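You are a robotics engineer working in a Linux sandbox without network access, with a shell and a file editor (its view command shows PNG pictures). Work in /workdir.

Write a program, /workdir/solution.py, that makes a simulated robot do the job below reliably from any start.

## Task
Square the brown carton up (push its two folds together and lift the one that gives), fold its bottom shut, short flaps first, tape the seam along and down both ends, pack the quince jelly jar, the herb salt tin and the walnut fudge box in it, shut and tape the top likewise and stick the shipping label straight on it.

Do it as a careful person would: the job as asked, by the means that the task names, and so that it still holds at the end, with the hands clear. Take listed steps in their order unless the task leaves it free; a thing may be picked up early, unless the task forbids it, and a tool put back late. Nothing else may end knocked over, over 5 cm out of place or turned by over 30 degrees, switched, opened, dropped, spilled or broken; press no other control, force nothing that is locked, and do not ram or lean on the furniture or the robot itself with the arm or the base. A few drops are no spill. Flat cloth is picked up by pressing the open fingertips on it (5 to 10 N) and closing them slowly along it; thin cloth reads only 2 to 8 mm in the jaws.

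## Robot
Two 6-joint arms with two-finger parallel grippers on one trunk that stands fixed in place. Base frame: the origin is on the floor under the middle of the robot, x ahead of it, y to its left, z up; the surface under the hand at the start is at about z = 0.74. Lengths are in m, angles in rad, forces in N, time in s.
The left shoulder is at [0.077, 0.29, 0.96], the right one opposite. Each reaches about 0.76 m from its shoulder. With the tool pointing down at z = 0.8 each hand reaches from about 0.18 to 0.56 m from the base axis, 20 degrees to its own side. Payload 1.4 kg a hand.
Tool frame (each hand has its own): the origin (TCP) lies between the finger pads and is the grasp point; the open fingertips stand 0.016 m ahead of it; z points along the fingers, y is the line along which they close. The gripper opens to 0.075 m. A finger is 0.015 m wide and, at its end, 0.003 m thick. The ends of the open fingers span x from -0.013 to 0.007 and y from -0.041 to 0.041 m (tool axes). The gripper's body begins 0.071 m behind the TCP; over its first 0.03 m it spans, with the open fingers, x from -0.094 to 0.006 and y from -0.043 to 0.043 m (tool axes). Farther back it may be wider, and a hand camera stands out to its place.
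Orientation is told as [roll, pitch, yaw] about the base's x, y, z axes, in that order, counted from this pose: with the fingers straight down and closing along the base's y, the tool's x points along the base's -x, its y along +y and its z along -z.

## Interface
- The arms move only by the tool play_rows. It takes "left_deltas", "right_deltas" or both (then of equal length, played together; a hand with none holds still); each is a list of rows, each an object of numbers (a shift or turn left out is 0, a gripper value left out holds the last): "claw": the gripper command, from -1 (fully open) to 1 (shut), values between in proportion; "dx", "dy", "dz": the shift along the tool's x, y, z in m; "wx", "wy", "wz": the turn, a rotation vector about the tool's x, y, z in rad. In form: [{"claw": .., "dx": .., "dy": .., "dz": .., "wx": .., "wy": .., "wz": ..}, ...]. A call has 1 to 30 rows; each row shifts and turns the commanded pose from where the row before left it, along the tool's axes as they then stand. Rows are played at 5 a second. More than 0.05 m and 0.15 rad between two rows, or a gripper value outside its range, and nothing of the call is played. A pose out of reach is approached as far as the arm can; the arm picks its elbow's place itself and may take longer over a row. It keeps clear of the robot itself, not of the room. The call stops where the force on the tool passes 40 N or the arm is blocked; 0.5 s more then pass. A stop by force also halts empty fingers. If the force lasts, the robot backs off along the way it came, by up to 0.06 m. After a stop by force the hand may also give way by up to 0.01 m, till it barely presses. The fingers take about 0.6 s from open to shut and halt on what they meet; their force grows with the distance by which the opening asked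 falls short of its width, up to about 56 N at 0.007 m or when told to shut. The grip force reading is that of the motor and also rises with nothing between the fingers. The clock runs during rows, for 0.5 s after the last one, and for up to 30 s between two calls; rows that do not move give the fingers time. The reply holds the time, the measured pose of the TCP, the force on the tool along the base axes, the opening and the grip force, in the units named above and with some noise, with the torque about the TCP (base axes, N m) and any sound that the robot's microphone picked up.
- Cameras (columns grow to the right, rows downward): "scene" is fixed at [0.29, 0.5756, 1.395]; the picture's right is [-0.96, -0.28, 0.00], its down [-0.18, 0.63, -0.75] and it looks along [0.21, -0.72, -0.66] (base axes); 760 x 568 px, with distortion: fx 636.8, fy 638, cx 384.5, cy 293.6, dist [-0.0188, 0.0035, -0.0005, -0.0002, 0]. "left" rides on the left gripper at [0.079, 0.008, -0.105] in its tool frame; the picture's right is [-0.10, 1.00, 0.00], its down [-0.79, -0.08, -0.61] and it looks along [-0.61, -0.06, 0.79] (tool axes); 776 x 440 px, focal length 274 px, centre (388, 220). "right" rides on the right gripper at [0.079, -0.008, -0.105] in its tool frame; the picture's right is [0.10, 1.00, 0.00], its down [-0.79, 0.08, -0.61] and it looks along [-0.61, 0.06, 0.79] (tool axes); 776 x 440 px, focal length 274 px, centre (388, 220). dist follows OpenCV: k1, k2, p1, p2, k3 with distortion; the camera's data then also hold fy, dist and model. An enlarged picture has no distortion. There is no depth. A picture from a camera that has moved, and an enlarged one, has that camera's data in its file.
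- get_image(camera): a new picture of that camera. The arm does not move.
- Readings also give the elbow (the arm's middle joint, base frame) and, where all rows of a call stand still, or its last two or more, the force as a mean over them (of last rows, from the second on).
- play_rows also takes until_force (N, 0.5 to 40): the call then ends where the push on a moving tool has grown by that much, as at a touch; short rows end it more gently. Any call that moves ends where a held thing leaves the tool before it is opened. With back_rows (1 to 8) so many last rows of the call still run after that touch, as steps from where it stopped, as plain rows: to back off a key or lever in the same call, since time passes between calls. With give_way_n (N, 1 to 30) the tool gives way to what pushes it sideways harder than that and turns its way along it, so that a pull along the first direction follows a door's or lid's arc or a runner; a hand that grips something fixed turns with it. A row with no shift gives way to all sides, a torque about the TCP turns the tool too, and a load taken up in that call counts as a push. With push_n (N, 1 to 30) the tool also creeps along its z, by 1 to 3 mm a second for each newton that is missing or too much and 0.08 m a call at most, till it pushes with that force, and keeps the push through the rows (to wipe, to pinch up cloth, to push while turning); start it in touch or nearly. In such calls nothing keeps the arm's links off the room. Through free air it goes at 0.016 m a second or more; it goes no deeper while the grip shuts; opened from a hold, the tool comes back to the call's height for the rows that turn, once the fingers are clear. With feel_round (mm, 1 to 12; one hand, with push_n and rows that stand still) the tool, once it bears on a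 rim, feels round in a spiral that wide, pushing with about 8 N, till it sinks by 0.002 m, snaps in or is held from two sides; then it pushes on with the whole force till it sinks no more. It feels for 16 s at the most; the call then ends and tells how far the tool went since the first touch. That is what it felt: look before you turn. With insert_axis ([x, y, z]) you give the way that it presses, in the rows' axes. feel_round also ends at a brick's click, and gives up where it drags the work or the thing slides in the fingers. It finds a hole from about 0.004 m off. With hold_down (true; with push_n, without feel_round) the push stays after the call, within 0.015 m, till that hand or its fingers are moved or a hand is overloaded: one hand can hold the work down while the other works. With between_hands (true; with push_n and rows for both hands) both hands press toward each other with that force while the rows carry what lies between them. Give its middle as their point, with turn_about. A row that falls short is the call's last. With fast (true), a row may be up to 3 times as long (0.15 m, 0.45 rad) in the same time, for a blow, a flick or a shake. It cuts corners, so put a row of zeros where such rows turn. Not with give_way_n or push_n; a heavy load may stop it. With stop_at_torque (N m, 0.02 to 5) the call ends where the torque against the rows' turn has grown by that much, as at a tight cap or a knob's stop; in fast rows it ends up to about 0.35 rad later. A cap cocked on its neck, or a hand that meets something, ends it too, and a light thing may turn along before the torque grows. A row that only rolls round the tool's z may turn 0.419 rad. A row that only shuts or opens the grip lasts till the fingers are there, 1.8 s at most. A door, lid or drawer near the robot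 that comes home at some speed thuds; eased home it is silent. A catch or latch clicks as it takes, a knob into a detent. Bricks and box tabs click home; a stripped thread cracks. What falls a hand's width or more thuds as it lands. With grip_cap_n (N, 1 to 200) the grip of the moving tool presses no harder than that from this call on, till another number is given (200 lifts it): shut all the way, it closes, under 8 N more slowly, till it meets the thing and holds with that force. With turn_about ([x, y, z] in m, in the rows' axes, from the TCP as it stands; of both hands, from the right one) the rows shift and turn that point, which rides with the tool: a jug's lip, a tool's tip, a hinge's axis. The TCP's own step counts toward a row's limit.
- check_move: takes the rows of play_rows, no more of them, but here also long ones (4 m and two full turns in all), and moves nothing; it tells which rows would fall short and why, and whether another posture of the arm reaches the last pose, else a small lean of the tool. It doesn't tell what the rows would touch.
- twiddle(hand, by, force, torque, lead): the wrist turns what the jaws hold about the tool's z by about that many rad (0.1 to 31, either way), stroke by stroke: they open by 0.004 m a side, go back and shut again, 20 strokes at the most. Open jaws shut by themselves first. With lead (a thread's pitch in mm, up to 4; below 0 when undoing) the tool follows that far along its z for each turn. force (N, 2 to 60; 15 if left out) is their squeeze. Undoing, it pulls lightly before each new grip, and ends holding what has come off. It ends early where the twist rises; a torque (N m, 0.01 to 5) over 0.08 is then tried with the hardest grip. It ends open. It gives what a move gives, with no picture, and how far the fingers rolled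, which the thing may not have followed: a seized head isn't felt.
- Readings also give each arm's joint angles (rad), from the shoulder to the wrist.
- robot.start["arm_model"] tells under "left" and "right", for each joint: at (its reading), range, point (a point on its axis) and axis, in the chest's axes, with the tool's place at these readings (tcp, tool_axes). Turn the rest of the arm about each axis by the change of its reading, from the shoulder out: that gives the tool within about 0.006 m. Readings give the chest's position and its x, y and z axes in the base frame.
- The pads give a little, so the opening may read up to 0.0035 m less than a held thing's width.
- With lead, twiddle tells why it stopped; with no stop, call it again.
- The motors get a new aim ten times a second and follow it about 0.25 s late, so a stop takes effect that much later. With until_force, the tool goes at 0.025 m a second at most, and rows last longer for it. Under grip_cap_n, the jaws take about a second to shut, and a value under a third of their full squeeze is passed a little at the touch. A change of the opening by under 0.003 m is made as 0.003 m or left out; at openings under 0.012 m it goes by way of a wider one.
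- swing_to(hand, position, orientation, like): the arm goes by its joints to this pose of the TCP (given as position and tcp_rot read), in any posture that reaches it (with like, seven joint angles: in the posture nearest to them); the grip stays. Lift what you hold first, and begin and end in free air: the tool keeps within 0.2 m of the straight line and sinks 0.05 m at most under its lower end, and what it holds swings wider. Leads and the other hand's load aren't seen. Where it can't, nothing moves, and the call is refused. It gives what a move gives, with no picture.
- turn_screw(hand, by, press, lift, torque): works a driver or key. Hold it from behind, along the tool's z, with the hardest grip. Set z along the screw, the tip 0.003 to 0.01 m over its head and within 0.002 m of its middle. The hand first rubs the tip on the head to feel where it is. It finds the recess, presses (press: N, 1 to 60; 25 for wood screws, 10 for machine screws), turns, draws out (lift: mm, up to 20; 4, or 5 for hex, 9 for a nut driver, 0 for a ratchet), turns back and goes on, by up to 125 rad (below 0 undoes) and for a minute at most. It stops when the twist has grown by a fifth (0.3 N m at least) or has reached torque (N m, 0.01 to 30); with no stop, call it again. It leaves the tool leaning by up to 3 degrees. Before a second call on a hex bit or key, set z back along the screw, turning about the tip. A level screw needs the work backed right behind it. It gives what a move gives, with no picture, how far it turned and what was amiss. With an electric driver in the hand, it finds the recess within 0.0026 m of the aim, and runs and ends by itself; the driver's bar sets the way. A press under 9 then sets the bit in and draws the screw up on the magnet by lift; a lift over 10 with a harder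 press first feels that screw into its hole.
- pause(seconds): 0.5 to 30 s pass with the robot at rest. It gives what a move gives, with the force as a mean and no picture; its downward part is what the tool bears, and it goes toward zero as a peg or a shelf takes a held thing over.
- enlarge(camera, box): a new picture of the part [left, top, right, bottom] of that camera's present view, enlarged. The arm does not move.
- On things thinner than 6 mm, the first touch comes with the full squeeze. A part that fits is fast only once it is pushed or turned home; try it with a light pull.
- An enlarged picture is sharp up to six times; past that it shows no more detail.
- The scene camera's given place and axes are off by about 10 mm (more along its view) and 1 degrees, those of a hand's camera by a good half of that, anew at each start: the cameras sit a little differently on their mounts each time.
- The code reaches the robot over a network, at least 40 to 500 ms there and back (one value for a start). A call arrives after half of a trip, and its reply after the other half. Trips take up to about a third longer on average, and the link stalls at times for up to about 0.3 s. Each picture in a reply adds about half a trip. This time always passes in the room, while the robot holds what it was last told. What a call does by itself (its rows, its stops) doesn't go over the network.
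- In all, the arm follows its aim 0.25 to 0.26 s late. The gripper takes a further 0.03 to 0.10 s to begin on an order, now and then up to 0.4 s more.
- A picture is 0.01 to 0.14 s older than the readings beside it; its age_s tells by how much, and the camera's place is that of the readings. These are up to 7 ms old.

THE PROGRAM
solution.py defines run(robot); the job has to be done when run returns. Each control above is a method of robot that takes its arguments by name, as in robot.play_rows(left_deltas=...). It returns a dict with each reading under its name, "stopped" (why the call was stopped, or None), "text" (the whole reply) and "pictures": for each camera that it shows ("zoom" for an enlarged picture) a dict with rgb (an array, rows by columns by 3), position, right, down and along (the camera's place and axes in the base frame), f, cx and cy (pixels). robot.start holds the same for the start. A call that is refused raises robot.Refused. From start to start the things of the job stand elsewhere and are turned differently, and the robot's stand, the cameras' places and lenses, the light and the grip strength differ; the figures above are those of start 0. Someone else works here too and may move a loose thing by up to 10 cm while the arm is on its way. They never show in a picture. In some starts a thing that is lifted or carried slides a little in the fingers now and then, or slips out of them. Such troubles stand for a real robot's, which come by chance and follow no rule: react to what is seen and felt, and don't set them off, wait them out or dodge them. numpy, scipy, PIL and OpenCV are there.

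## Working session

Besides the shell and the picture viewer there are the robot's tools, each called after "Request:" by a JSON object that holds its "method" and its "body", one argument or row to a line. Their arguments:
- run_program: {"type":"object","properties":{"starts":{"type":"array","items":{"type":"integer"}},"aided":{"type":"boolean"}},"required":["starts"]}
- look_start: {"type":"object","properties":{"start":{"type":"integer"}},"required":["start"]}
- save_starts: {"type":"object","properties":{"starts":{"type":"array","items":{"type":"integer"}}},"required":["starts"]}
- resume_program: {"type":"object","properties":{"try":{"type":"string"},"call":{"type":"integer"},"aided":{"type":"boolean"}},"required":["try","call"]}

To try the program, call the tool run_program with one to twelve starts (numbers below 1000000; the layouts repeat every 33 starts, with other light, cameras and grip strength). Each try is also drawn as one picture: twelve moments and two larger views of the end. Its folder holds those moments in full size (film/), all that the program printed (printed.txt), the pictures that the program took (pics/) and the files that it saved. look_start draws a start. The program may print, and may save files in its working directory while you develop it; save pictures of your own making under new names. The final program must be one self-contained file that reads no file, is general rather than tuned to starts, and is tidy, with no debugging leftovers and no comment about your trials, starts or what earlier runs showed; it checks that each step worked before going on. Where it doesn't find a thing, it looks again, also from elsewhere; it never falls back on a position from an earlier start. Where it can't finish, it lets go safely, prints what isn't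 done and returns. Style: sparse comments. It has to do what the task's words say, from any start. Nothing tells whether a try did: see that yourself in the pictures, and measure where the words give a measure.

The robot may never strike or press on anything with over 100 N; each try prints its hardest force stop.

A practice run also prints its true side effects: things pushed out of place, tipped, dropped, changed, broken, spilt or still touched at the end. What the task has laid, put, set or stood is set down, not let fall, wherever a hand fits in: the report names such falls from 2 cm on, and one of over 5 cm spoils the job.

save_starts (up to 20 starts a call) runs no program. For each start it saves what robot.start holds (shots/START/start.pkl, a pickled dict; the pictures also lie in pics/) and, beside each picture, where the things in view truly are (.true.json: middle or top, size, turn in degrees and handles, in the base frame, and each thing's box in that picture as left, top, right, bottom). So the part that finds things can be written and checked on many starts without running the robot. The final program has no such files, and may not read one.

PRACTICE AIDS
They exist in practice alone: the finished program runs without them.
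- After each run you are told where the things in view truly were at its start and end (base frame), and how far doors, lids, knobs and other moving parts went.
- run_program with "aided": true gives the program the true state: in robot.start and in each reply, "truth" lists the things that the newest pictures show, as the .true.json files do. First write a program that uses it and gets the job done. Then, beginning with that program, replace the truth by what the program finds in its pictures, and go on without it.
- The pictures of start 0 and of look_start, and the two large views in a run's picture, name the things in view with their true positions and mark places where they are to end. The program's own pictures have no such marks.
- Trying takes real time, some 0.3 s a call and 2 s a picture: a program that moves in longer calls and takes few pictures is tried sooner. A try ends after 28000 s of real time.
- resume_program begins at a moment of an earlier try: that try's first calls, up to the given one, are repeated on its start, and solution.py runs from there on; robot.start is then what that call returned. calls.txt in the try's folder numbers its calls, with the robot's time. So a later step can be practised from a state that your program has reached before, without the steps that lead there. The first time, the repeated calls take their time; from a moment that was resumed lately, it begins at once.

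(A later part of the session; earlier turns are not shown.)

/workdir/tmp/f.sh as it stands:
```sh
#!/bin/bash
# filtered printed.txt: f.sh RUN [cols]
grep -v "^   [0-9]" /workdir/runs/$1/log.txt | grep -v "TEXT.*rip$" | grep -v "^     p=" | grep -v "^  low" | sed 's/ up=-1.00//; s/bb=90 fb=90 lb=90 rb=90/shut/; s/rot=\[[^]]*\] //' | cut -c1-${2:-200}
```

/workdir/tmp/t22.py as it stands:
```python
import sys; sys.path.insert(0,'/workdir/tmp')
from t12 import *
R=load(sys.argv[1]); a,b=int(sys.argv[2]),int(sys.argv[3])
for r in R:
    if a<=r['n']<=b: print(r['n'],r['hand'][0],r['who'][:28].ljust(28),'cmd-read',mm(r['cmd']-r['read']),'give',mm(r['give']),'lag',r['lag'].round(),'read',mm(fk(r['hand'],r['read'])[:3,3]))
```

```bash
cd /workdir; cat src/d_things.py; sed -n '/^def short_of_flap/,$p' src/g_seeing.py
```

```text
# ---------------------------------------------------------------- the things

LONG, SHORT, CARD, FLAP = 0.21, 0.145, 0.0035, 0.0735
CREASE = {'front': 0.053, 'right': 0.049, 'back': 0.053, 'left': 0.049}
ENDS = {'bottom': -1, 'top': 1}
LID = 0.053 + CARD / 2
FRONT, BACK = ('front', 'bottom'), ('back', 'bottom')
SHORTS = (('right', 'bottom'), ('left', 'bottom'))


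class Carton:
    """Frame: middle of the front wall's outside; x to the right wall, y to the top, z to the back wall."""

    def __init__(self, frame, angle, flaps=None):
        self.frame, self.angle, self.flaps = frame, angle, dict(flaps or {})

    def but(self, frame=None, angle=None, flaps=None):
        return Carton(self.frame if frame is None else frame, self.angle if angle is None else angle,
                      {**self.flaps, **(flaps or {})})

    def wall(self, name):
        """Frame on the inside of a wall, at the fold where it begins (x along it, z inward), and its length."""
        turn, x, up, length = {'front': (0, -1, 0, LONG), 'right': (self.angle, 1, 0, SHORT),
                               'back': (np.pi, 1, 1, LONG), 'left': (np.pi + self.angle, -1, 1, SHORT)}[name]
        fold = np.array([x * LONG / 2, 0, CARD]) + up * SHORT * ry(-self.angle)[:, 0]
        return self.frame @ pose(ry(-turn), fold), length

    def flap(self, name, end, angle=None):
        """Frame in the middle of a flap's crease: y toward its free edge, z to its inner side."""
        W, length = self.wall(name)
        angle = self.flaps.get((name, end), 0) if angle is None else angle
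        return W @ pose(rz(np.pi * (end == 'bottom')) @ rx(angle), [length / 2, ENDS[end] * CREASE[name], -CARD / 2])

    def panels(self):
        """Name, frame and two opposite corners of each piece of card."""
        for name, half in CREASE.items():
            W, length = self.wall(name)
            yield name, W, [0, -half, -CARD], [length, half, 0]
            for end in ENDS:
                yield (name, end), self.flap(name, end), [CARD - length / 2, 0, -CARD / 2], \
                    [length / 2 - CARD, FLAP, CARD / 2]

    def solids(self, without=()):
        return {str(name): box(T, lo, hi) for name, T, lo, hi in self.panels() if name not in without}

    def points(self):
        return np.vstack([apply(T, shell(lo, [*hi[:2], lo[2]], 0.035)) for _, T, lo, hi in self.panels()])

    def resting(self):
        return self.but(raised(self.frame, TABLE - self.points()[:, 2].min()))

    def upright(self):
        """Whether it stands on a shut end."""
        return self.flaps.get(('front', 'top')) == np.pi / 2

    def middle(self):
        return apply(self.frame, EZ * CARD + SHORT / 2 * ry(-self.angle)[:, 0])

    def lid(self):
        """Frame on the shut 'bottom': x along the seam to the right wall, y to the back wall, z outward."""
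        return pose(self.frame[:3, :3] @ rx(np.pi / 2), self.middle() - self.frame[:3, 1] * LID)

    def folded(self, front, back, short=None):
        """The same carton with its 'bottom' flaps folded by so many degrees."""
        shorts = {} if short is None else dict.fromkeys(SHORTS, rad(short))
        return self.but(flaps={FRONT: rad(front), BACK: rad(back), **shorts})


def standing(x, y, yaw, angle=np.pi / 2, upright=False):
    """The carton on end. Its upper end is called 'bottom'; the lower one is shut once it is turned for packing."""
    c = Carton(pose(rz(yaw) @ rx(-np.pi / 2)), angle, {(name, 'top'): upright * np.pi / 2 for name in CREASE})
    return c.but(shift([x, y, TABLE + (LID if upright else CREASE['front'] + FLAP)] - c.middle()) @ c.frame)


GOODS = {'box': (.11, .05, .036), 'jar': (.054, .054, .075), 'tin': (.052, .052, .06)}
ROLLER = np.array([.1415, -.0505, .029])
LABEL, LABEL_HEIGHT = np.array([0.1, 0.064]), 0.075


def solids_of(name, T):
    """The solids of a loose thing that stands at T; those of the label are its stand's."""
    if name == 'gun':
        return {'roll': cylinder(T @ shift([.037, .0075, 0]), .0545, 0, .058),
                'roller': cylinder(T @ shift(ROLLER * [1, 1, 0]), .012, 0, .056),
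                'blade': box(T, [.09, -.045, 0], [.135, -.022, .056]),
                'handle': box(T, [-.1535, -.028, .014], [-.03, -.006, .044])}
    if name == 'label':
        return {'post': box(T, [-.004, -.024, 0], [.07, .024, .074]),
                'plate': box(T, [-.022, -.021, .068], [.065, .021, .074]),
                'foot': box(T, [-.0225, -.045, 0], [.0825, .045, .017])}
    x, y, z = GOODS[name]
    return {'': box(T, [-x / 2, -y / 2, 0], [x / 2, y / 2, z]) if name == 'box' else cylinder(T, x / 2, 0, z)}


def points_of(name):
    if name == 'gun':
        return np.vstack([rings([.037, .0075], .0545, (0, .029, .058), 16), rings(ROLLER, .012, (0, .029, .056), 8),
                          shell([-.1535, -.028, .014], [-.03, -.006, .044], .025)])
    x, y, z = GOODS[name]
    return shell([-x / 2, -y / 2, 0], [x / 2, y / 2, z], .02) if name == 'box' else rings([0, 0], x / 2, (0, z / 2, z))
def short_of_flap(view, C, tip):
    """How far the flat carton's upper flap begins beyond a fingertip, along the carton's y."""
    eye, tip = apply(inv(C), [view.eye, tip])
    level = eye + (tip - eye) * (eye[2] - 0.0095) / (eye[2] - tip[2])
    offsets = np.arange(-160, 141) / 4000
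    P = apply(C, level + np.stack(np.meshgrid(np.arange(-.04, -.009, .002), offsets, [0]), -1)[:, :, 0])
    light, tan = (np.ma.masked_invalid(view.read(view.tinted(tint), P)).mean(1).filled(np.nan)
                  for tint in ((0, 0, 1), (0, 3, .5)))
    line = np.minimum(np.roll(light, 8), np.roll(light, -8)) - light
    score = line + np.roll(line, 30) + np.roll(tan, 18) - np.roll(tan, 42)
    return offsets[45 + np.nan_to_num(score[45:-10], nan=-9).argmax()]


def plan_view(views, things):
    """Cells on the table's plane, and how much lighter than the table each mostly looks (nan at known things)."""
    cells = np.stack(np.meshgrid(np.arange(10, 90) / 100, np.arange(-100, 55) / 100, [TABLE]), -1)[:, :, 0]
    known = [solid for solids in things.values() for solid in solids.values()]
    away = np.min([distance(solid, cells + EZ * z) for solid in known for z in (.005, .03)], 0)
    beside = np.min([distance(solid, cells) for solid in things['carton'].values()], 0) < 0.06
    layers = []
    for camera in {view.camera for view in views}:
        light = np.array([np.where(pierces(known, view.eye, cells.reshape(-1, 3) - view.eye).reshape(away.shape),
                                   np.nan, view.read(view.tinted((0, 1, 1), 1.5), cells, 0))
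                          for view in views if view.camera == camera])
        layers += list(light - np.nanmedian(light[:, beside & (away > 0.02)]))
    return cells, np.where(away > 0.025, np.ma.median(np.ma.masked_invalid(layers), 0).filled(np.nan), np.nan)


def map_table(views, things, middle):
    """A frame on the table's right front corner (x to the back), its width, and boxes round unknown things on it."""
    cells, light = plan_view(views, things)
    along, deep = np.meshgrid(np.arange(-100, 101) / 100, np.arange(-35, 36) / 100)

    def turned(yaw):
        P = apply(planar(*middle, yaw), np.stack([deep, along, 0 * deep], -1))
        return map_coordinates(light, (P - cells[0, 0])[..., 1::-1].transpose(2, 0, 1) * 100, order=1, cval=np.nan)

    def edge(F):
        step = np.nansum(np.clip(F[:-2] - F[2:], -0.25, 0.25), 1)
        return step.max(), step.argmax() + 1

    yaw = max(rad(np.arange(-60, 60, 1.0)), key=lambda yaw: edge(turned(yaw)[:30, 50:150])[0])
    F = turned(yaw)
    front = edge(F[:30, 50:150])[1]
    right, left = (1 - edge(side[:70])[1] / 100 for side in (F[front:].T, F[front:].T[::-1]))
    table, others = planar(*middle, yaw) @ shift([deep[front, 0], -right, 0]), {}
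    P = apply(inv(table), cells)
    on = (P[..., 0] > 0.03) & (P[..., 1] > 0.03) & (P[..., 1] < right + left - 0.03) & (cells[..., 0] > 0.2)
    odd = cv2.morphologyEx(np.uint8(on & ((light > 0.6) | (light < -0.45))), cv2.MORPH_OPEN, np.ones((5, 5)))
    count, patches = cv2.connectedComponents(odd)
    for k in range(1, count):
        lo, hi = P[patches == k].min(0), P[patches == k].max(0)
        others[k] = box(table, lo, hi + EZ * min((hi - lo).max() / 2, 0.2))
    return table, right + left, others
```

```bash
cd /workdir; for d in runs/083_* runs/085_*; do echo "== $(basename $d | sed s/_start/:/) $(grep -E '\((pin |touch|20|opened|eased)' $d/log.txt | sed -E 's/.*\((pin) -0\.([0-9]{3})[0-9] (-?)0\.0([0-9]{2})([0-9])\).*l:\[ *(-?[0-9]+) +(-?[0-9]+) +(-?[0-9]+)\].*/p\2(\3\4.\5)\7,\8/; s/.*\((touch|20|opened|eased)\).*wall=([0-9.]+).*l:\[ *(-?[0-9]+) +(-?[0-9]+) +(-?[0-9]+)\].*/|\1 \2 \4,\5/' | grep -v eased | tr '\n' ' ')"; done; sed -n '/^def hand_points/,/^def /p' src/b_arm.py; grep -n "FINGER_ENDS =\|^TIP\|^OPEN\|TIP," src/a_geom.py src/b_arm.py src/e_camera.py src/f_survey.py | head
```

```text
== 083:34 p124(02.6)-124,6 p121(02.8)-124,6 p118(02.8)-124,6 p115(02.3)-124,6 p113(06.3)-124,6 p107(02.8)-124,6 p124(01.6)-126,5 |touch 2.0 -127,5 |20 16.3 -128,5 |opened 97.0 -128,6 
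== 083:38 p124(-01.9)-124,3 p126(-00.4)-125,3 |touch 2.0 -124,4 |20 18.0 -124,4 |opened 103.1 -125,3 
== 083:44 p124(-01.4)-125,4 |touch 2.0 -127,4 |20 17.3 -127,4 |opened 11.0 -135,1 
== 083:46 p124(-01.2)-125,5 |touch 2.0 -122,7 |20 16.4 -122,7 |opened 99.4 -122,9 
== 083:47 p124(00.3)-126,1 |touch 2.0 -126,2 |20 19.6 -126,2 |opened 101.6 -127,2 
== 083:48 p124(-01.4)-125,6 |touch 2.0 -123,6 |20 16.1 -123,6 |opened 99.9 -124,6 
== 083:49 p124(-02.2)-124,5 p126(-00.2)-126,5 |touch 2.0 -126,6 |20 19.4 -126,5 |opened 102.7 -126,5 
== 083:54 p124(00.1)-126,6 |touch 2.0 -127,6 |20 19.2 -127,7 |opened 102.4 -128,7 
== 083:55 p124(-02.4)-122,7 p126(01.8)-126,6 p124(-04.4)-123,12 p129(05.6)-129,3 p123(-04.4)-123,12 p128(04.1)-127,3 p124(02.6)-127,5 p121(-00.7)-124,6 |touch 2.0 -123,7 |20 18.3 -123,7 |opened 104.1 -124,7 
== 083:58 p124(-01.7)-125,4 p125(-01.2)-125,4 |touch 2.0 -127,3 |20 17.1 -128,3 |opened 100.9 -128,4 
== 085:33 p124(-00.6)-124,5 |touch 2.0 -124,6 |20 19.4 -125,5 |opened 100.6 -125,6 
== 085:35 p124(05.8)-124,5 p118(00.4)-122,12 |touch 2.0 -122,12 |20 2.0 -122,9 p124(-06.6)-122,12 p128(07.3)-131,1 p121(-01.4)-124,4 |touch 2.2 -124,5 |20 20.5 -124,5 |opened 101.1 -124,5 
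== 085:36 p124(-00.4)-126,5 |touch 2.0 -125,6 |20 18.4 -125,6 |opened 42.5 -122,-28 
== 085:37 p124(-07.4)-116,12 p129(-02.4)-125,5 p130(-00.1)-127,5 |touch 2.0 -129,6 |20 20.6 -129,6 |opened 101.3 -130,7 
== 085:39 p124(-00.9)-123,5 |touch 2.0 -122,4 |20 17.2 -122,4 |opened 99.0 -123,5 
== 085:40 p124(-05.9)-124,11 p128(05.4)-130,1 p122(-00.6)-125,4 |touch 2.0 -125,6 |20 20.0 -125,6 |opened 102.7 -125,6 
== 085:41 p124(03.9)-127,3 p120(-00.9)-123,4 |touch 2.0 -124,4 |20 17.8 -124,4 |opened 99.9 -124,5 
== 085:42 p124(01.4)-125,5 |touch 2.0 -125,6 |20 2.0 -136,5 |opened 2.0 -133,3 p124(06.1)-129,3 p117(-06.4)-121,13 p122(02.1)-126,5 p120(-05.2)-122,12 p123(04.1)-127,4 p119(-00.1)-124,5 |touch 2.0 -123,6 |20 17.0 -124,5 |opened 2.0 -125,5 p124(02.4)-127,5 p121(-00.4)-124,6 |touch 2.0 -124,6 |20 15.3 -124,5 |opened 2.1 -125,5 p124(03.4)-127,5 p120(-01.1)-123,6 |touch 2.0 -123,6 |20 21.2 -125,5 |opened 99.6 -125,6 
== 085:43 p124(02.4)-125,5 p121(-02.6)-124,11 p123(02.6)-125,5 p120(-01.1)-125,11 |touch 2.0 -125,11 |20 2.0 -125,9 |opened 2.1 -137,-2 
== 085:45 p124(-05.6)-124,10 p128(01.9)-128,3 |touch 2.0 -129,4 |20 17.8 -132,2 |opened 67.0 -130,-3 
== 085:50 p124(-00.9)-124,4 |touch 2.0 -126,5 |20 21.1 -127,4 |opened 101.7 -127,5 
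== 085:51 p124(00.1)-125,10 |touch 2.0 -125,12 |20 2.0 -126,12 |opened 2.0 -126,12 p124(-01.6)-123,11 |touch 2.0 -123,12 |20 2.0 -124,12 |opened 2.0 -124,12 p124(00.1)-123,10 |touch 2.0 -123,12 |20 2.0 -124,12 |opened 2.0 -124,12 p124(-10.6)-120,11 p131(-10.9)-120,11 p139(-05.4)-125,11 p142(-01.1)-128,8 |touch 2.0 -128,7 |20 2.0 -133,-5 |opened 2.0 -141,2 p124(-03.6)-120,11 p126(-06.9)-116,11 p131(-06.4)-117,11 p135(-07.4)-115,12 p141(-05.4)-118,12 p144(-03.6)-118,10 p124(-07.7)-124,11 p129(03.4)-131,3 p126(-00.4)-128,4 |touch 2.7 -128,5 |20 22.1 -128,6 |opened 103.0 -128,5 
def hand_points(width):
    finger = FINGER + EY * width / 2
    return np.vstack([finger, finger * [1, -1, 1], PALM])


def arm_solids(hand, q, width, footing=np.eye(4), cuts=(.016, 0, -.02, -.052)):
src/b_arm.py:9:TIP = np.array([0.003, 0.0, 0.016])
src/b_arm.py:10:OPEN = 0.075
src/b_arm.py:228:        grace = np.maximum(0, 0.02 - 0.4 * np.linalg.norm(points - TIP, axis=1))
src/f_survey.py:45:FINGER_ENDS = np.array([[.007, -.0386, .016], [.007, .0386, .016]])
```

```bash
cd /workdir
bash tmp/f.sh 085_start41 200 | sed -n '/MARK s6/,$p' | head -24 | cut -c1-200; echo; bash tmp/f.sh 085_start51 200 | sed -n '/MARK half/,$p' | tail -n +1 | sed -n '/33[0-9] 4[89]/,$p' | head -16
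```

```text
MARK s6 call 436
[440 707s] fold_short_flaps? [ 484 -201  795] yaw=133 wall=91.5 fb=4 | err=[-1.6 -1.6 -0.2] wall-0.2  slr:0.63/1.7 
[450 724s] (bent) [ 485 -201  795] yaw=133 wall=91.4 fb=4 lb=-23 l:[106  11 -10] e=[47 -1 26] r:[-138    5    7] e=[-66  -8  54]
[464 749s] fold_short_flaps [ 475 -232  795] yaw=124 wall=91.5 fb=4 lb=-3 | err=[-15.4  21.7  -0.2] wall+0.1 rb-105 lb-18 slr:0.28/3.1 slrr:0.33/3.5 slrrl:0.40/2.9 slrrlr:0.42/2.8 BAD
[469 758s] shift_carton? [ 474 -231  795] yaw=124 wall=91.5 fb=4 lb=-3 | err=[-1.2 -2.5 -0.2] wall-0.1 rb-104 slr:0.63/1.9 
[469 758s] HITCH the carton has moved
[470 758s] (HITCH the carton has moved) [ 474 -231  795] yaw=124 wall=91.5 fb=4 lb=-3 l:[547 -70 265] e=[1 1 0] r:[25 75 84] e=[ 0  1 -3]
[490 798s] persist [ 474 -231  795] yaw=124 wall=91.5 fb=4 lb=-3 | err=[ 0.2 -0.6 -0.2] wall-1.1 rb-105 slr:0.41/2.5 slrr:0.43/1.9 slrrl:0.40/1.8 slrrlr:0.45/1.7 
[495 802s] shift_carton? [ 474 -232  795] yaw=124 wall=91.5 fb=4 lb=-3 | err=[-1.3 -3.6 -0.2] wall-0.6 rb-104 slr:0.54/1.9 
[514 834s] shift_carton [ 483 -199  795] yaw=134 wall=91.5 fb=4 lb=-3 | err=[-1.1 -0.2 -0.2] wall-1.1 rb-106 slr:0.52/2.0 slrr:0.50/1.7 slrrl:0.49/1.6 slrrlr:0.46/1.6 
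[524 852s] fold_short_flaps? [ 483 -199  795] yaw=134 wall=91.5 fb=4 lb=-3 | err=[-0.9 -1.  -0.2] wall-0.9 rb-106 slr:0.48/1.9 slrr:0.44/1.7 slrrl:0.54/1.6 
[532 867s] (bent) [ 484 -199  795] yaw=134 wall=91.5 fb=4 lb=-22 l:[106   8 -11] e=[45 -1 25] r:[-137    1    8] e=[-68 -12  55]
[546 892s] HITCH the carton is not to be seen as it should stand
[547 892s] (HITCH the carton is not to be seen as it should stand) [ 467 -229  795] yaw=120 wall=91.5 fb=4 lb=-4 l:[69  3 57] e=[ 0 -1  0] r:[-25 -14  43] e=[ 1 -1 -1]
[567 935s] persist [ 467 -229  795] yaw=120 wall=91.5 fb=4 lb=-4 | err=[-0.1  0.2 -0.2] wall-0.9 rb+102 slr:0.52/1.9 slrr:0.53/1.7 slrrl:0.52/1.5 slrrlr:0.54/1.4 
[572 940s] shift_carton? [ 467 -229  795] yaw=120 wall=91.5 fb=4 lb=-4 | err=[-1.5 -3.1 -0.2] wall-0.3 rb+102 slr:0.65/1.6 
[583 952s] shift_carton [ 484 -202  795] yaw=134 wall=91.5 fb=4 lb=-4 | err=[-1.2 -3.6 -0.2] wall-0.4 rb+102 slr:0.67/1.7 
[587 957s] fold_short_flaps? [ 484 -202  795] yaw=134 wall=91.5 fb=4 lb=-4 | err=[-0.2 -2.7 -0.2] wall-0.7 rb+102 bb+9 slr:0.54/2.1 
[597 974s] (bent) [ 484 -202  795] yaw=134 wall=91.4 fb=4 lb=-14 l:[106  19  -3] e=[48  6 32] r:[-133    2    4] e=[-61 -12  51]
[611 998s] HITCH the carton is not to be seen as it should stand
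[612 998s] (HITCH the carton is not to be seen as it should stand) [ 481 -224  795] yaw=119 wall=91.5 fb=4 lb=-3 l:[67 -3 61] e=[-3 -1  6] r:[-27   0  43] e=[-1 -1 -1]
[632 1041s] persist [ 481 -224  795] yaw=119 wall=91.5 fb=4 lb=-3 | err=[-1.3 -0.1 -0.2] wall-0.4 lb-30 slr:0.47/2.0 slrr:0.43/1.8 slrrl:0.43/1.7 slrrlr:0.44/1.5 
[637 1046s] shift_carton? [ 481 -224  795] yaw=119 wall=91.5 fb=4 lb=-3 | err=[-1.5 -3.6 -0.2] wall-0.2 lb-27 slr:0.56/1.9 
[656 1082s] shift_carton [ 489 -203  795] yaw=132 wall=91.4 fb=4 lb=-3 | err=[-1.3 -0.8 -0.2] wall+0.9 lb-20 slr:0.49/1.7 slrr:0.45/1.6 slrrl:0.51/1.6 slrrlr:0.48/1.6 

[332 486s] open_up [ 455 -189  795] yaw=-99 up=-0.00 wall=45.0  | err=[ 0.8  3.9 -2.4] wall-2.4  slr:0.59/2.0 
MARK half call 332
[336 494s] stand_up? [ 455 -189  795] yaw=-99 up=-0.00 wall=45.0  | err=[-1.1  6.5 -2. ] wall-1.9  slr:0.62/2.0 BAD
  TEXT 338 stopped in row 4 (right hand): the held thing left the tool; the commanded pose is now the measured one
[343 509s] (stood) [ 433 -151  872] yaw=135 wall=53.3  l:[ 452 -158  155] e=[ 2 -1  0] r:[ 5 61 36] e=[-1 -1  3]
[345 512s] (let go) [ 430 -145  866] yaw=136 wall=53.6 bb=-4 l:[ 429 -154  194] e=[ 2 -1  0] r:[-3 69 36] e=[ 1  1 -1]
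[349 514s] stand_up [ 430 -145  866] yaw=136 wall=53.6 bb=-4 | err=[-1.1  0.6  0.1] wall-1.8 lb+12 slr:0.67/2.1 
MARK stood call 349
[353 519s] square_up? [ 430 -145  866] yaw=136 wall=53.6 bb=-4 | err=[-1.  -0.1  0.2] wall-0.5 lb+13 slr:0.84/1.9 
[359 532s] (sheared) [ 418 -152  870] yaw=127 wall=135.0 bb=-16 fb=-14 l:[ 80 -65  43] e=[ -9 -15   7] r:[-51  62  34] e=[13  9 -5]
[365 537s] square_up [ 420 -159  866] yaw=122 wall=87.1 bb=-6 fb=-6 | err=[-0.1 -0.5  0.1] wall+0.3  slr:0.79/1.8 
MARK s2 call 365
[369 542s] fold_short_flaps? [ 420 -160  866] yaw=122 wall=87.1 bb=-6 fb=-6 | err=[-0.9 -2.   0.1] wall+0.6  slr:0.86/1.6 
[378 559s] (bent) [ 420 -159  867] yaw=121 wall=87.5 bb=-6 fb=-6 lb=143 rb=143 l:[ 74  11 -42] e=[ 4 -1  5] r:[-71  10 -41] e=[0 1 6]
[383 562s] fold_short_flaps [ 421 -160  866] yaw=121 wall=87.5 bb=-5 fb=-6 lb=84 rb=84 | err=[-0.1 -1.3  0.1] wall-0.2  slr:0.80/2.0 
MARK short0 call 383
```

View /workdir/runs/085_start41/film.png

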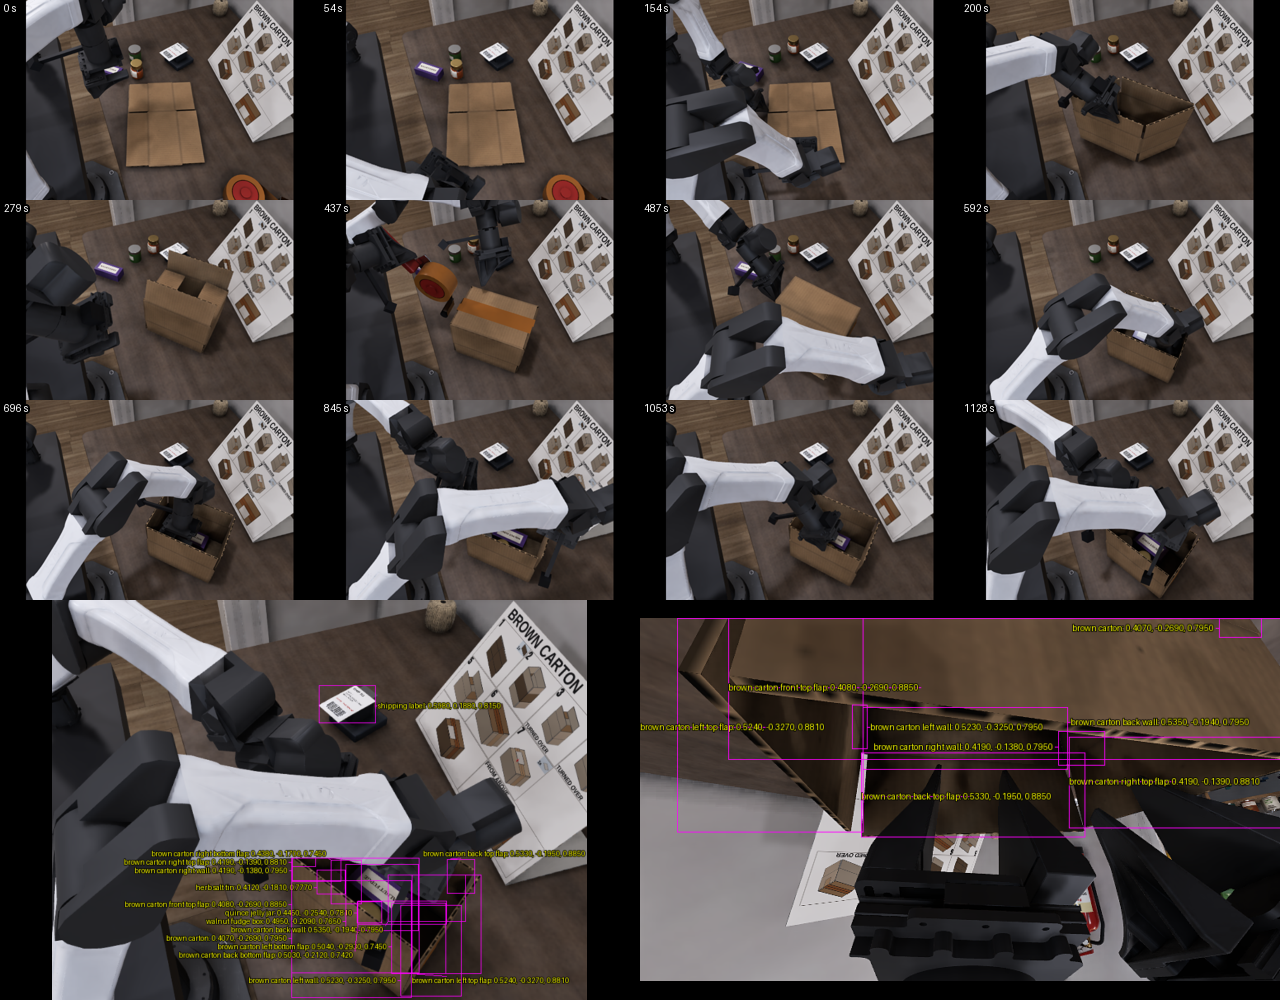

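```bash
cd /workdir; cat src/i_shut.py; ls runs/085_start41/film; sed -n '/^\[440 707/,/^\[464 749/p' runs/085_start41/log.txt | cut -c1-170 | head -30
```

```text
# ---------------------------------------------------------------- shutting an end

SPRING = 0.62  # the part of its bend that a crease keeps


def fold_short_flaps(rig):
    """Each hand bends a short flap in with the pad of a finger, both at once so that the carton stays put."""
    c, flaps, width = rig.carton, dict(zip(HANDS, SHORTS)), 0.04
    most = {'left': 124 if c.upright() else 140, 'right': 140}  # the left flap must not be bent onto the tin
    slant, tilt, side = grid(range(-48, 49, 8), range(0, 61, 6), (-1, 1))
    R = rx(-rad(tilt)) @ slanted(slant, side)
    pads = np.c_[0 * side + 0.003, -side * width / 2, 0 * side + 0.014]
    options = pose(R) @ shift(-pads)
    points, cost = beyond_tips(width), abs(slant) * .003 + abs(tilt - 15) * .006
    creases = {hand: c.flap(*flaps[hand], 0) @ shift(EX * SIDE[hand] * 0.01) for hand in HANDS}
    F = {hand: pose(axes(creases[other_of(hand)][:3, 3] - T[:3, 3], T[:3, 0]), T[:3, 3])
         for hand, T in creases.items()}

    def spot(hand, part, out=0.0, up=0.0):
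        return F[hand] @ shift(rx(rad(most[hand]) * part) @ [0, 0.055 + up, -CARD / 2 - out])

    def bent(part):
        return c.but(flaps={flaps[hand]: rad(most[hand]) * part for hand in HANDS})

    H, halfway = {}, {'halfway': box(c.lid(), [-.01, -.2, 0], [0, .2, .3])}
    for turn, hand in enumerate(HANDS * 2):
        other = other_of(hand)
        stages = [(spot(hand, *way), {**rig.solids(carton=bent(way[0]).solids([flaps[hand]])),
                                      **(rig[other].solids(spot(other, *way) @ H[other], width) if H else halfway)})
                  for way in ((0, .025, .03), (0,), (.3,), (.6,), (.92,))]
        k, merit = rig[hand].best_of(options, stages, points, cost, .015)
        need(merit > 0.1 or turn < 2, f'the {hand} hand finds no way to fold a short flap')
        H[hand], rig[hand].point = options[k], pads[k]

    def follow(parts, force, step, *off):
        pushes = {hand: F[hand][:3, :3] @ rx(rad(most[hand]) * parts[-1]) @ EZ * force for hand in HANDS}
        rig.move(**{hand: [spot(hand, part, *off) @ H[hand] for part in parts] for hand in HANDS}, step=step,
                 pushes=pushes)

    rig.travel(**{hand: spot(hand, 0, .025, .03) @ H[hand] for hand in HANDS}, jaws=dict.fromkeys(HANDS, width))
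    rig.confirm()
    rig.expect(c, bent(0.35))
    follow([0], 0, .015, .008)
    rig.settle(*HANDS)
    follow([.06], 2.5, .012)
    for first, last in ((.06, .22), (.22, .5), (.5, .75), (.75, 1)):
        follow(np.linspace(first, last, 5), 3.3, .012)
    rig.call('pause', seconds=4)
    rig.debug('bent')
    reached = {hand: heading(apply(inv(F[hand]) @ arm.now(), arm.point)[1:]) for hand, arm in rig.arms.items()}
    rig.expect(c.but(flaps={flaps[hand]: SPRING * reached[hand] for hand in HANDS}))
    follow(np.linspace(1, .47, 8), 0, .02)
    rig.move(**{hand: rig[hand].aim @ shift(-EZ * .03) for hand in HANDS})
    for arm in rig.arms.values():
        arm.point = TIP
    rig.review()


def pinch_end(rig, flap, others):
    """The left hand takes an upright long flap by its near end. Returns the hold."""
    c, way = rig.carton, 1 if flap == FRONT else -1
    holds, slant, _ = pinches(way * np.arange(48, 97, 8), -way * np.array([.08, .07]), 0.018)
    solids = {**rig.solids(carton=c.solids([flap, *SHORTS])), **others}
    stages = [(c.flap(*flap, rad(angle)), solids, -EZ * 2) for angle in (0, 40, 76)]
    H = holds[rig['left'].select('bend a long flap', holds, stages, hand_points(0.01), abs(abs(slant) - 80) * .002)]
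    rig.travel(left=c.flap(*flap) @ H @ shift(-EZ * 0.045), jaws={'left': 0.04})
    A = rig.confirm().flap(*flap) @ H
    rig.expect(c.but(flaps={flap: rad(45), **dict.fromkeys(SHORTS, rad(87))}))
    rig.move(left=[A @ shift(-EZ * 0.03), A], step=0.015)
    rig.settle('left')
    rig.grip('left', [.02, .01, 0], 4)
    pinched(rig, 'left')
    return H


def bend(rig, flap, H, first, last, down):
    poses = [rig.carton.flap(*flap, rad(angle)) @ H for angle in np.linspace(first, last, 8)]
    rig.move(left=poses, step=0.012, pushes={'left': -EZ * down})
    need(gap(rig['left'].now(), poses[-1])[0] < 0.03, 'a long flap does not bend')


def let_spring(rig, flap, H):
    bend(rig, flap, H, 80, 48, 0)
    rig.grip('left', 0.025, 3)
    rig.move(left=rig['left'].aim @ shift(-EZ * 0.05), step=0.02)
    rig.review()


def bend_front_flap(rig):
    """Bends the first long flap till it stays half shut, while the right hand holds the short ones down."""
    c = rig.carton
    lid = c.lid()
    tilt, aside = grid(range(8, 29, 2), np.arange(.012, .041, .004))
    holds = pose(rx(-rad(tilt)) @ axes(-EZ, EY), np.c_[0 * tilt, aside, 0 * tilt - 0.011]) @ shift(-TIP)
    back = 7 + np.clip(np.degrees(c.flaps.get(BACK, 0)), -4, 0)
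    stages = [(lid @ shift([0, .01, .06]), rig.solids(carton=c.folded(0, back, 80).solids())),
              *((lid, rig.solids(carton=c.folded(angle, back).solids(SHORTS))) for angle in (0, 20, 40, 60, 75))]
    hold = lid @ holds[rig['right'].select('hold the short flaps', holds, stages, hand_points(OPEN))]
    H = pinch_end(rig, FRONT, rig['right'].solids(hold, OPEN, -EZ * 4))
    rig.travel(right=raised(hold, 0.035) @ shift(-EZ * 0.03), jaws={'right': OPEN})
    rig.settle('right')
    rig.move(right=[raised(hold, 0.03), hold], step=0.015, pushes={'right': -EZ * 4})
    rig.press(2, right=-EZ * 4)
    rig.debug('held')
    need(rig['right'].now()[2, 3] < hold[2, 3] + 0.016, 'the short flaps do not go down')
    bend(rig, FRONT, H, 0, 80, 2)
    rig.debug('rolled')
    rig.move(right=raised(hold, 0.02) @ shift(-EZ * 0.045), pushes={'right': 0 * EZ})
    rig.believe(c.folded(80, 0, 90))
    rig.travel(right=REST['right'])
    let_spring(rig, FRONT, H)


def bend_back_flap(rig):
    H = pinch_end(rig, BACK, {})
    rig.press(left=-EZ * 2.5)
    bend(rig, BACK, H, 0, 80, 2.5)
    rig.call('pause', seconds=4)
    rig.debug('rolled')
    let_spring(rig, BACK, H)


def hold_shut(rig, others):
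    """The left hand presses both long flaps down with its open fingertips, and stays clear of the other solids."""
    shut, point = rig.carton.folded(90, 90, 90), np.array([.005, 0, .016])
    lid = shut.lid()
    tilt, along = grid(range(30, 76, 5), (.04, .06, .08))
    holds = pose(ry(rad(tilt)) @ axes(-EZ, EX), along[:, None] * EX) @ shift(-point)
    around = rig.solids(carton=shut.solids([FRONT, BACK, *SHORTS]))
    stages = [(raised(lid, 0.07), rig.solids()), *((lid, {**around, **solids}, -EZ * 17) for solids in others),
              (raised(lid, 0.025), grown(others[-1], 0.01))]
    cost = tilt * .004 + along * 2
    H = lid @ holds[rig['left'].select('hold the flaps down', holds, stages, hand_points(.03), cost, .02)]
    rig['left'].point = point
    rig.things['carton'] = shut.folded(40, 40).solids()
    rig.travel(left=raised(H, 0.08), jaws={'left': OPEN})
    rig.confirm()
    rig.expect(shut, shut.folded(48, 48, 87))
    rig.move(left=raised(H, 0.05))
    rig.settle('left')
    angles, radius = rad(np.r_[np.linspace(40, 90, 14), 90, 90]), 0.058
    widths = np.minimum(OPEN, SHORT + CARD - 2 * radius * np.sin(angles) + CARD * np.cos(angles))
    pushes = -EZ * np.interp(np.arange(16), [-1, 3, 8, 15], [0, 5, 8, 11])[:, None]
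    rig.play({'left': [raised(H, radius * np.cos(angle)) for angle in angles]}, {'left': widths}, {'left': pushes})
    rig.debug('pressed')
    need(rig['left'].now()[2, 3] < H[2, 3] + 0.012, 'the long flaps do not go down')
    rig.believe(shut)
    return rig.see_carton(shut)
00_0s.png
01_54s.png
02_154s.png
03_200s.png
04_279s.png
05_437s.png
06_487s.png
07_592s.png
08_696s.png
09_845s.png
10_1053s.png
11_1128s.png
[440 707s] fold_short_flaps? [ 484 -201  795] yaw=133 up=-1.00 wall=91.5 fb=4 | err=[-1.6 -1.6 -0.2] rot=[-0.   0.  -0.7] wall-0.2  slr:0.63/1.7 
[450 724s] (bent) [ 485 -201  795] yaw=133 up=-1.00 wall=91.4 fb=4 lb=-23 l:[106  11 -10] e=[47 -1 26] r:[-138    5    7] e=[-66  -8  54]
[464 749s] fold_short_flaps [ 475 -232  795] yaw=124 up=-1.00 wall=91.5 fb=4 lb=-3 | err=[-15.4  21.7  -0.2] rot=[ 0.  -0.  -0.6] wall+0.1 rb-105 lb-18 slr:0.28/3.1 slrr:
```

```bash
cd /workdir; python tmp/t22.py 085_start41 438 451 2>&1 | cut -c1-200 | head -30; ls runs/085_start41/pics | sed -n '1,400p' | tr '\n' ' ' | grep -o "4[3-5][0-9]_[a-z]*.png" | tr '\n' ' '; ls runs/085_start41/fit_4[3-6]*
```

```text
441 l move.play                    cmd-read [ -2  26 -30 -13  -1 -10] give [0 0 0 0 0 0] lag [-1.  1. -1. -1.  0. -1.] read [ 403 -138  931]
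441 r move.play                    cmd-read [  5 -24 -19  -5  15  13] give [0 0 0 0 0 0] lag [ 1. -1.  1. -1.  1.  1.] read [ 538 -281  899]
442 l settle.play                  cmd-read [ 10  22 -24  14 -12   8] give [0 0 0 0 0 0] lag [ 1.  1. -1.  1. -1.  1.] read [ 401 -141  931]
442 r settle.play                  cmd-read [  5  29 -49  25  12  10] give [0 0 0 0 0 0] lag [ 1.  1. -1.  1.  1.  1.] read [ 539 -281  899]
443 l settle.play                  cmd-read [ 10 -34  13   7 -11 -20] give [0 0 0 0 0 0] lag [ 1. -1.  1.  1. -1. -1.] read [ 397 -139  929]
443 r settle.play                  cmd-read [  4  28 -55  30  10  10] give [0 0 0 0 0 0] lag [ 1.  1. -1.  1.  1.  1.] read [ 542 -281  901]
444 l move.play                    cmd-read [ -7  33 -28 -74  -9   7] give [ -1   1  -6 -54   2  10] lag [-1.  1. -1.  1. -1. -1.] read [ 406 -146  932]
444 r move.play                    cmd-read [ 21 -28  -3  62 -39  38] give [ 11   4   7  46 -33  12] lag [ 1. -1.  1. -1.  1.  1.] read [ 532 -274  896]
445 l move.play                    cmd-read [ -12   45  -27 -143  -14   21] give [ -2   8  -2 -56  -1  11] lag [-1.  1. -1.  1. -1. -1.] read [ 407 -147  920]
445 r move.play                    cmd-read [ 37 -11   6 112 -76  49] give [ 13  12  14  59 -35  14] lag [ 1. -1.  1. -1.  1.  1.] read [ 530 -272  892]
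446 l move.play                    cmd-read [ -14   56  -30 -190  -13   33] give [ -1  18   7 -19  -6   4] lag [-1.  1. -1.  0. -1. -1.] read [ 407 -149  884]
446 r move.play                    cmd-read [ 46  14  22 135 -86  61] give [  5  19  16  44 -11   9] lag [ 1. -1.  1. -1.  1.  1.] read [ 533 -270  877]
447 l move.play                    cmd-read [ -13   87   16 -207   -7   27] give [ 0 22 14 25 -9 -4] lag [-1.  1.  1. -1. -1. -1.] read [ 408 -150  867]
447 r move.play                    cmd-read [ 29  72  43  81 -65  31] give [-4 18 10 13 17 -1] lag [ 0.  1.  1. -1.  1.  0.] read [ 539 -269  855]
448 l move.play                    cmd-read [   0   78   29 -174    1   39] give [  1  21  18  66 -10 -11] lag [ 0. -1.  1. -1. -0.  0.] read [ 406 -150  868]
448 r move.play                    cmd-read [ 24  98  16  56 -75  20] give [-12  11   2 -21  38  -9] lag [-1.  1. -1. -1. -1. -1.] read [ 566 -292  850]
451 l move.play                    cmd-read [  -3  -45  -14 -149   16   36] give [0 0 0 0 0 0] lag [-0. -1.  1.  1. -1. -0.] read [ 407 -148  874]
451 r move.play                    cmd-read [  22  -38  -30  112 -116   22] give [0 0 0 0 0 0] lag [-1. -1. -1.  1. -1. -1.] read [ 529 -272  867]
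432_zoom.png 433_left.png 437_scene.png 442_left.png 453_left.png 456_right.png runs/085_start41/fit_440.pkl
runs/085_start41/fit_464.pkl
runs/085_start41/fit_469.pkl
```

View /workdir/runs/085_start41/film/09_845s.png

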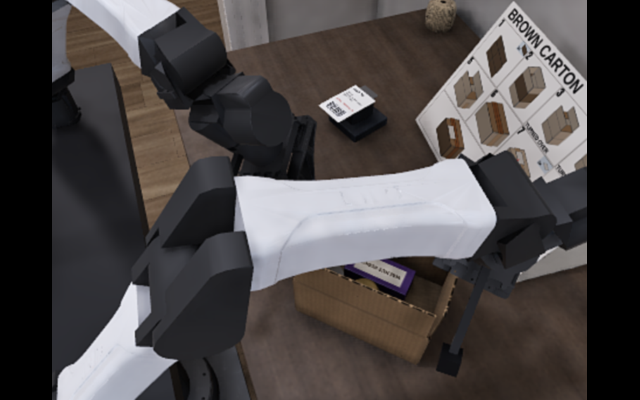

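```bash
cd /workdir; grep -m3 -B3 " fb=[3-9] \| fb=4 " runs/085_start41/log.txt | grep -v "^   " | tail -8 | cut -c1-180; echo; bash tmp/f.sh 085_start51 190 | sed -n '/MARK short0/,$p' | head -6;  python tmp/t22.py 085_start51 384 393 2>&1 | cut -c1-170; echo;  bash tmp/f.sh 085_start35 190 | sed -n '/MARK s7/,$p' | head -16
```

```text
[305 480s] turn_over? [ 450 -168  866] yaw=139 up=-1.00 wall=88.6 bb=90 fb=90 lb=90 rb=90 bt=4 | err=[-1.2 -0.4  0.1] rot=[-0.   0.  -1.6] wall-1.0  slr:0.59/2.1 
[309 485s] (turn 10) [ 458 -164  892] yaw=139 up=-0.92 wall=88.6 bb=90 fb=90 lb=90 rb=90 bt=4 l:[113  -2 -78] e=[1 3 0] r:[-106   18  -69] e=[-2  1  3]
[311 487s] (turn 36) [ 457 -157  878] yaw=129 up=0.04 wall=88.6 bb=90 fb=90 lb=90 rb=90 bt=4 l:[115  21  84] e=[ 6  3 -7] r:[-108   31  109] e=[-2 -5  6]
[313 490s] (turn 65) [ 429 -174  850] yaw=114 up=-0.76 wall=91.4 fb=4 l:[112 -13 -30] e=[4 4 0] r:[-112  -30  -12] e=[-4 -5 -1]
[315 492s] (turn 90) [ 415 -185  798] yaw=114 up=-1.00 wall=91.4 fb=4 l:[112 -11 -34] e=[2 5 2] r:[-112  -13  -28] e=[-4 -6  0]
[330 526s] turn_over [ 415 -185  795] yaw=114 up=-1.00 wall=91.4 fb=4 | err=[ 0.2  0.4 -0.2] rot=[0.  0.  0.4] wall-1.0  slr:0.48/2.1 slrr:0.47/1.7 slrrl:0.51/1.6 slrrlr:0.54/1.5 

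MARK short0 call 383
[388 572s] shift_carton? [ 420 -161  867] yaw=121 wall=87.5 bb=-6 fb=-6 lb=84 rb=84 | err=[ 0.9 -1.  -0.9] wall+1.6  slr:0.77/1.7 
[392 579s] HITCH a flap is not between the fingers
[393 579s] (HITCH a flap is not between the fingers) [ 478 -138  867] yaw=117 wall=87.2 bb=-57 fb=-6 lb=84 rb=84 bt=-9 l:[466  35 201] e=[-2 -3  4] r:[-34 131  54] e=[ 3 -5 13]
[404 595s] persist [ 445 -129  866] yaw=114 wall=87.1 bb=-43 fb=-6 lb=84 rb=84 bt=-7 | err=[-1.5 -0.2  0.2] wall-0.6 bb+31 slr:0.55/2.2 
[409 600s] shift_carton? [ 445 -129  866] yaw=114 wall=87.1 bb=-43 fb=-6 lb=84 rb=84 bt=-7 | err=[0.5 0.6 0.2] wall+0.8 bb+30 slr:0.58/2.2 
384 l sweep.play                   cmd-read [-15 -12  22 -15 -25 -21] give [0 0 0 0 0 0] lag [-1. -1.  1. -1. -1. -1.] read [ 228  264 1118]
385 r sweep.play                   cmd-read [ -1  30  21   8  20 -17] give [0 0 0 0 0 0] lag [ 1.  1.  1.  1.  1. -1.] read [ 372 -215 1026]
389 r move.play                    cmd-read [ -8  90  70 -62 -45   2] give [0 0 0 0 0 0] lag [ 1.  1.  1. -1.  1. -0.] read [ 379 -212 1018]
390 r settle.play                  cmd-read [ -8  37  21 -61 -61   0] give [0 0 0 0 0 0] lag [-1.  1.  1. -1. -1.  1.] read [ 368 -227  958]
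391 r settle.play                  cmd-read [ -6 -17  -6  -2 -29 -10] give [0 0 0 0 0 0] lag [-1. -1. -1.  1. -1. -1.] read [ 372 -217  974]
392 r grip.play                    cmd-read [ -5  11  23  -3 -38 -31] give [0 0 0 0 0 0] lag [-1. -1. -1.  1. -1. -1.] read [ 376 -214  989]

MARK s7 call 513
[517 776s] hold_shut? [ 480 -201  795] yaw=132 wall=92.3 bb=44 fb=44 lb=88 rb=88 | err=[ 1.   1.4 -0.2] wall-0.7  slr:0.67/2.1 
[522 784s] (pressed) [ 480 -201  795] yaw=132 wall=92.3 shut l:[41  2  3] e=[2 3 4] r:[113 216 222] e=[-2  4 -3]
[525 784s] hold_shut [ 480 -201  795] yaw=132 wall=92.3 shut | err=[ 1.6  0.9 -0.3] wall-0.5  slr:0.68/1.7 
[527 790s] pick_up gun at [ 336 -639] moved [ 0 -1] err [ 4.  -1.7] 1.1 tilt 0 1
  TEXT 533 stopped in row 7 (right hand): the held thing left the tool; the commanded pose is now the measured one
[533 799s] HITCH the arm was stopped (stopped in row 7 (right hand): the held thing left the tool; the commanded pose is now the measured one)
[534 799s] (HITCH the arm was stopped (stopped in row 7 (right hand): the held thing left the tool; the commanded pose is now the measured one)) [ 480 -201  795] yaw=132 wall=92.3 bb=89 fb=8
[545 817s] persist [ 480 -201  795] yaw=132 wall=92.3 bb=53 fb=53 lb=89 rb=89 | err=[ 1.   0.3 -0.3] wall-0.7  slr:0.69/1.7 
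[549 822s] hold_shut? [ 480 -201  795] yaw=132 wall=92.3 bb=53 fb=53 lb=89 rb=89 | err=[ 1.7  1.  -0.2] wall-0.7  slr:0.68/2.1 
[553 829s] (pressed) [ 480 -201  795] yaw=132 wall=92.3 shut l:[47  3  3] e=[7 4 3] r:[113 212 227] e=[-1  0  3]
[556 829s] hold_shut [ 480 -201  795] yaw=132 wall=92.3 shut | err=[ 1.8  0.3 -0.3] wall-0.4  slr:0.65/1.7 
[559 834s] pick_up gun at [ 407 -637] moved [-30 -39] err [ 3.1 -0.2] 1.7 tilt 0 2
[559 834s] HITCH the right hand finds no way to take the gun
[560 834s] (HITCH the right hand finds no way to take the gun) [ 480 -201  795] yaw=132 wall=92.3 shut l:[47  3  3] e=[7 4 3] r:[-285  344  -35] e=[4 3 1]
[570 851s] persist [ 480 -201  795] yaw=132 wall=92.3 bb=53 fb=53 lb=89 rb=89 | err=[ 0.5  0.2 -0.2] wall-0.6  slr:0.71/1.6 
```

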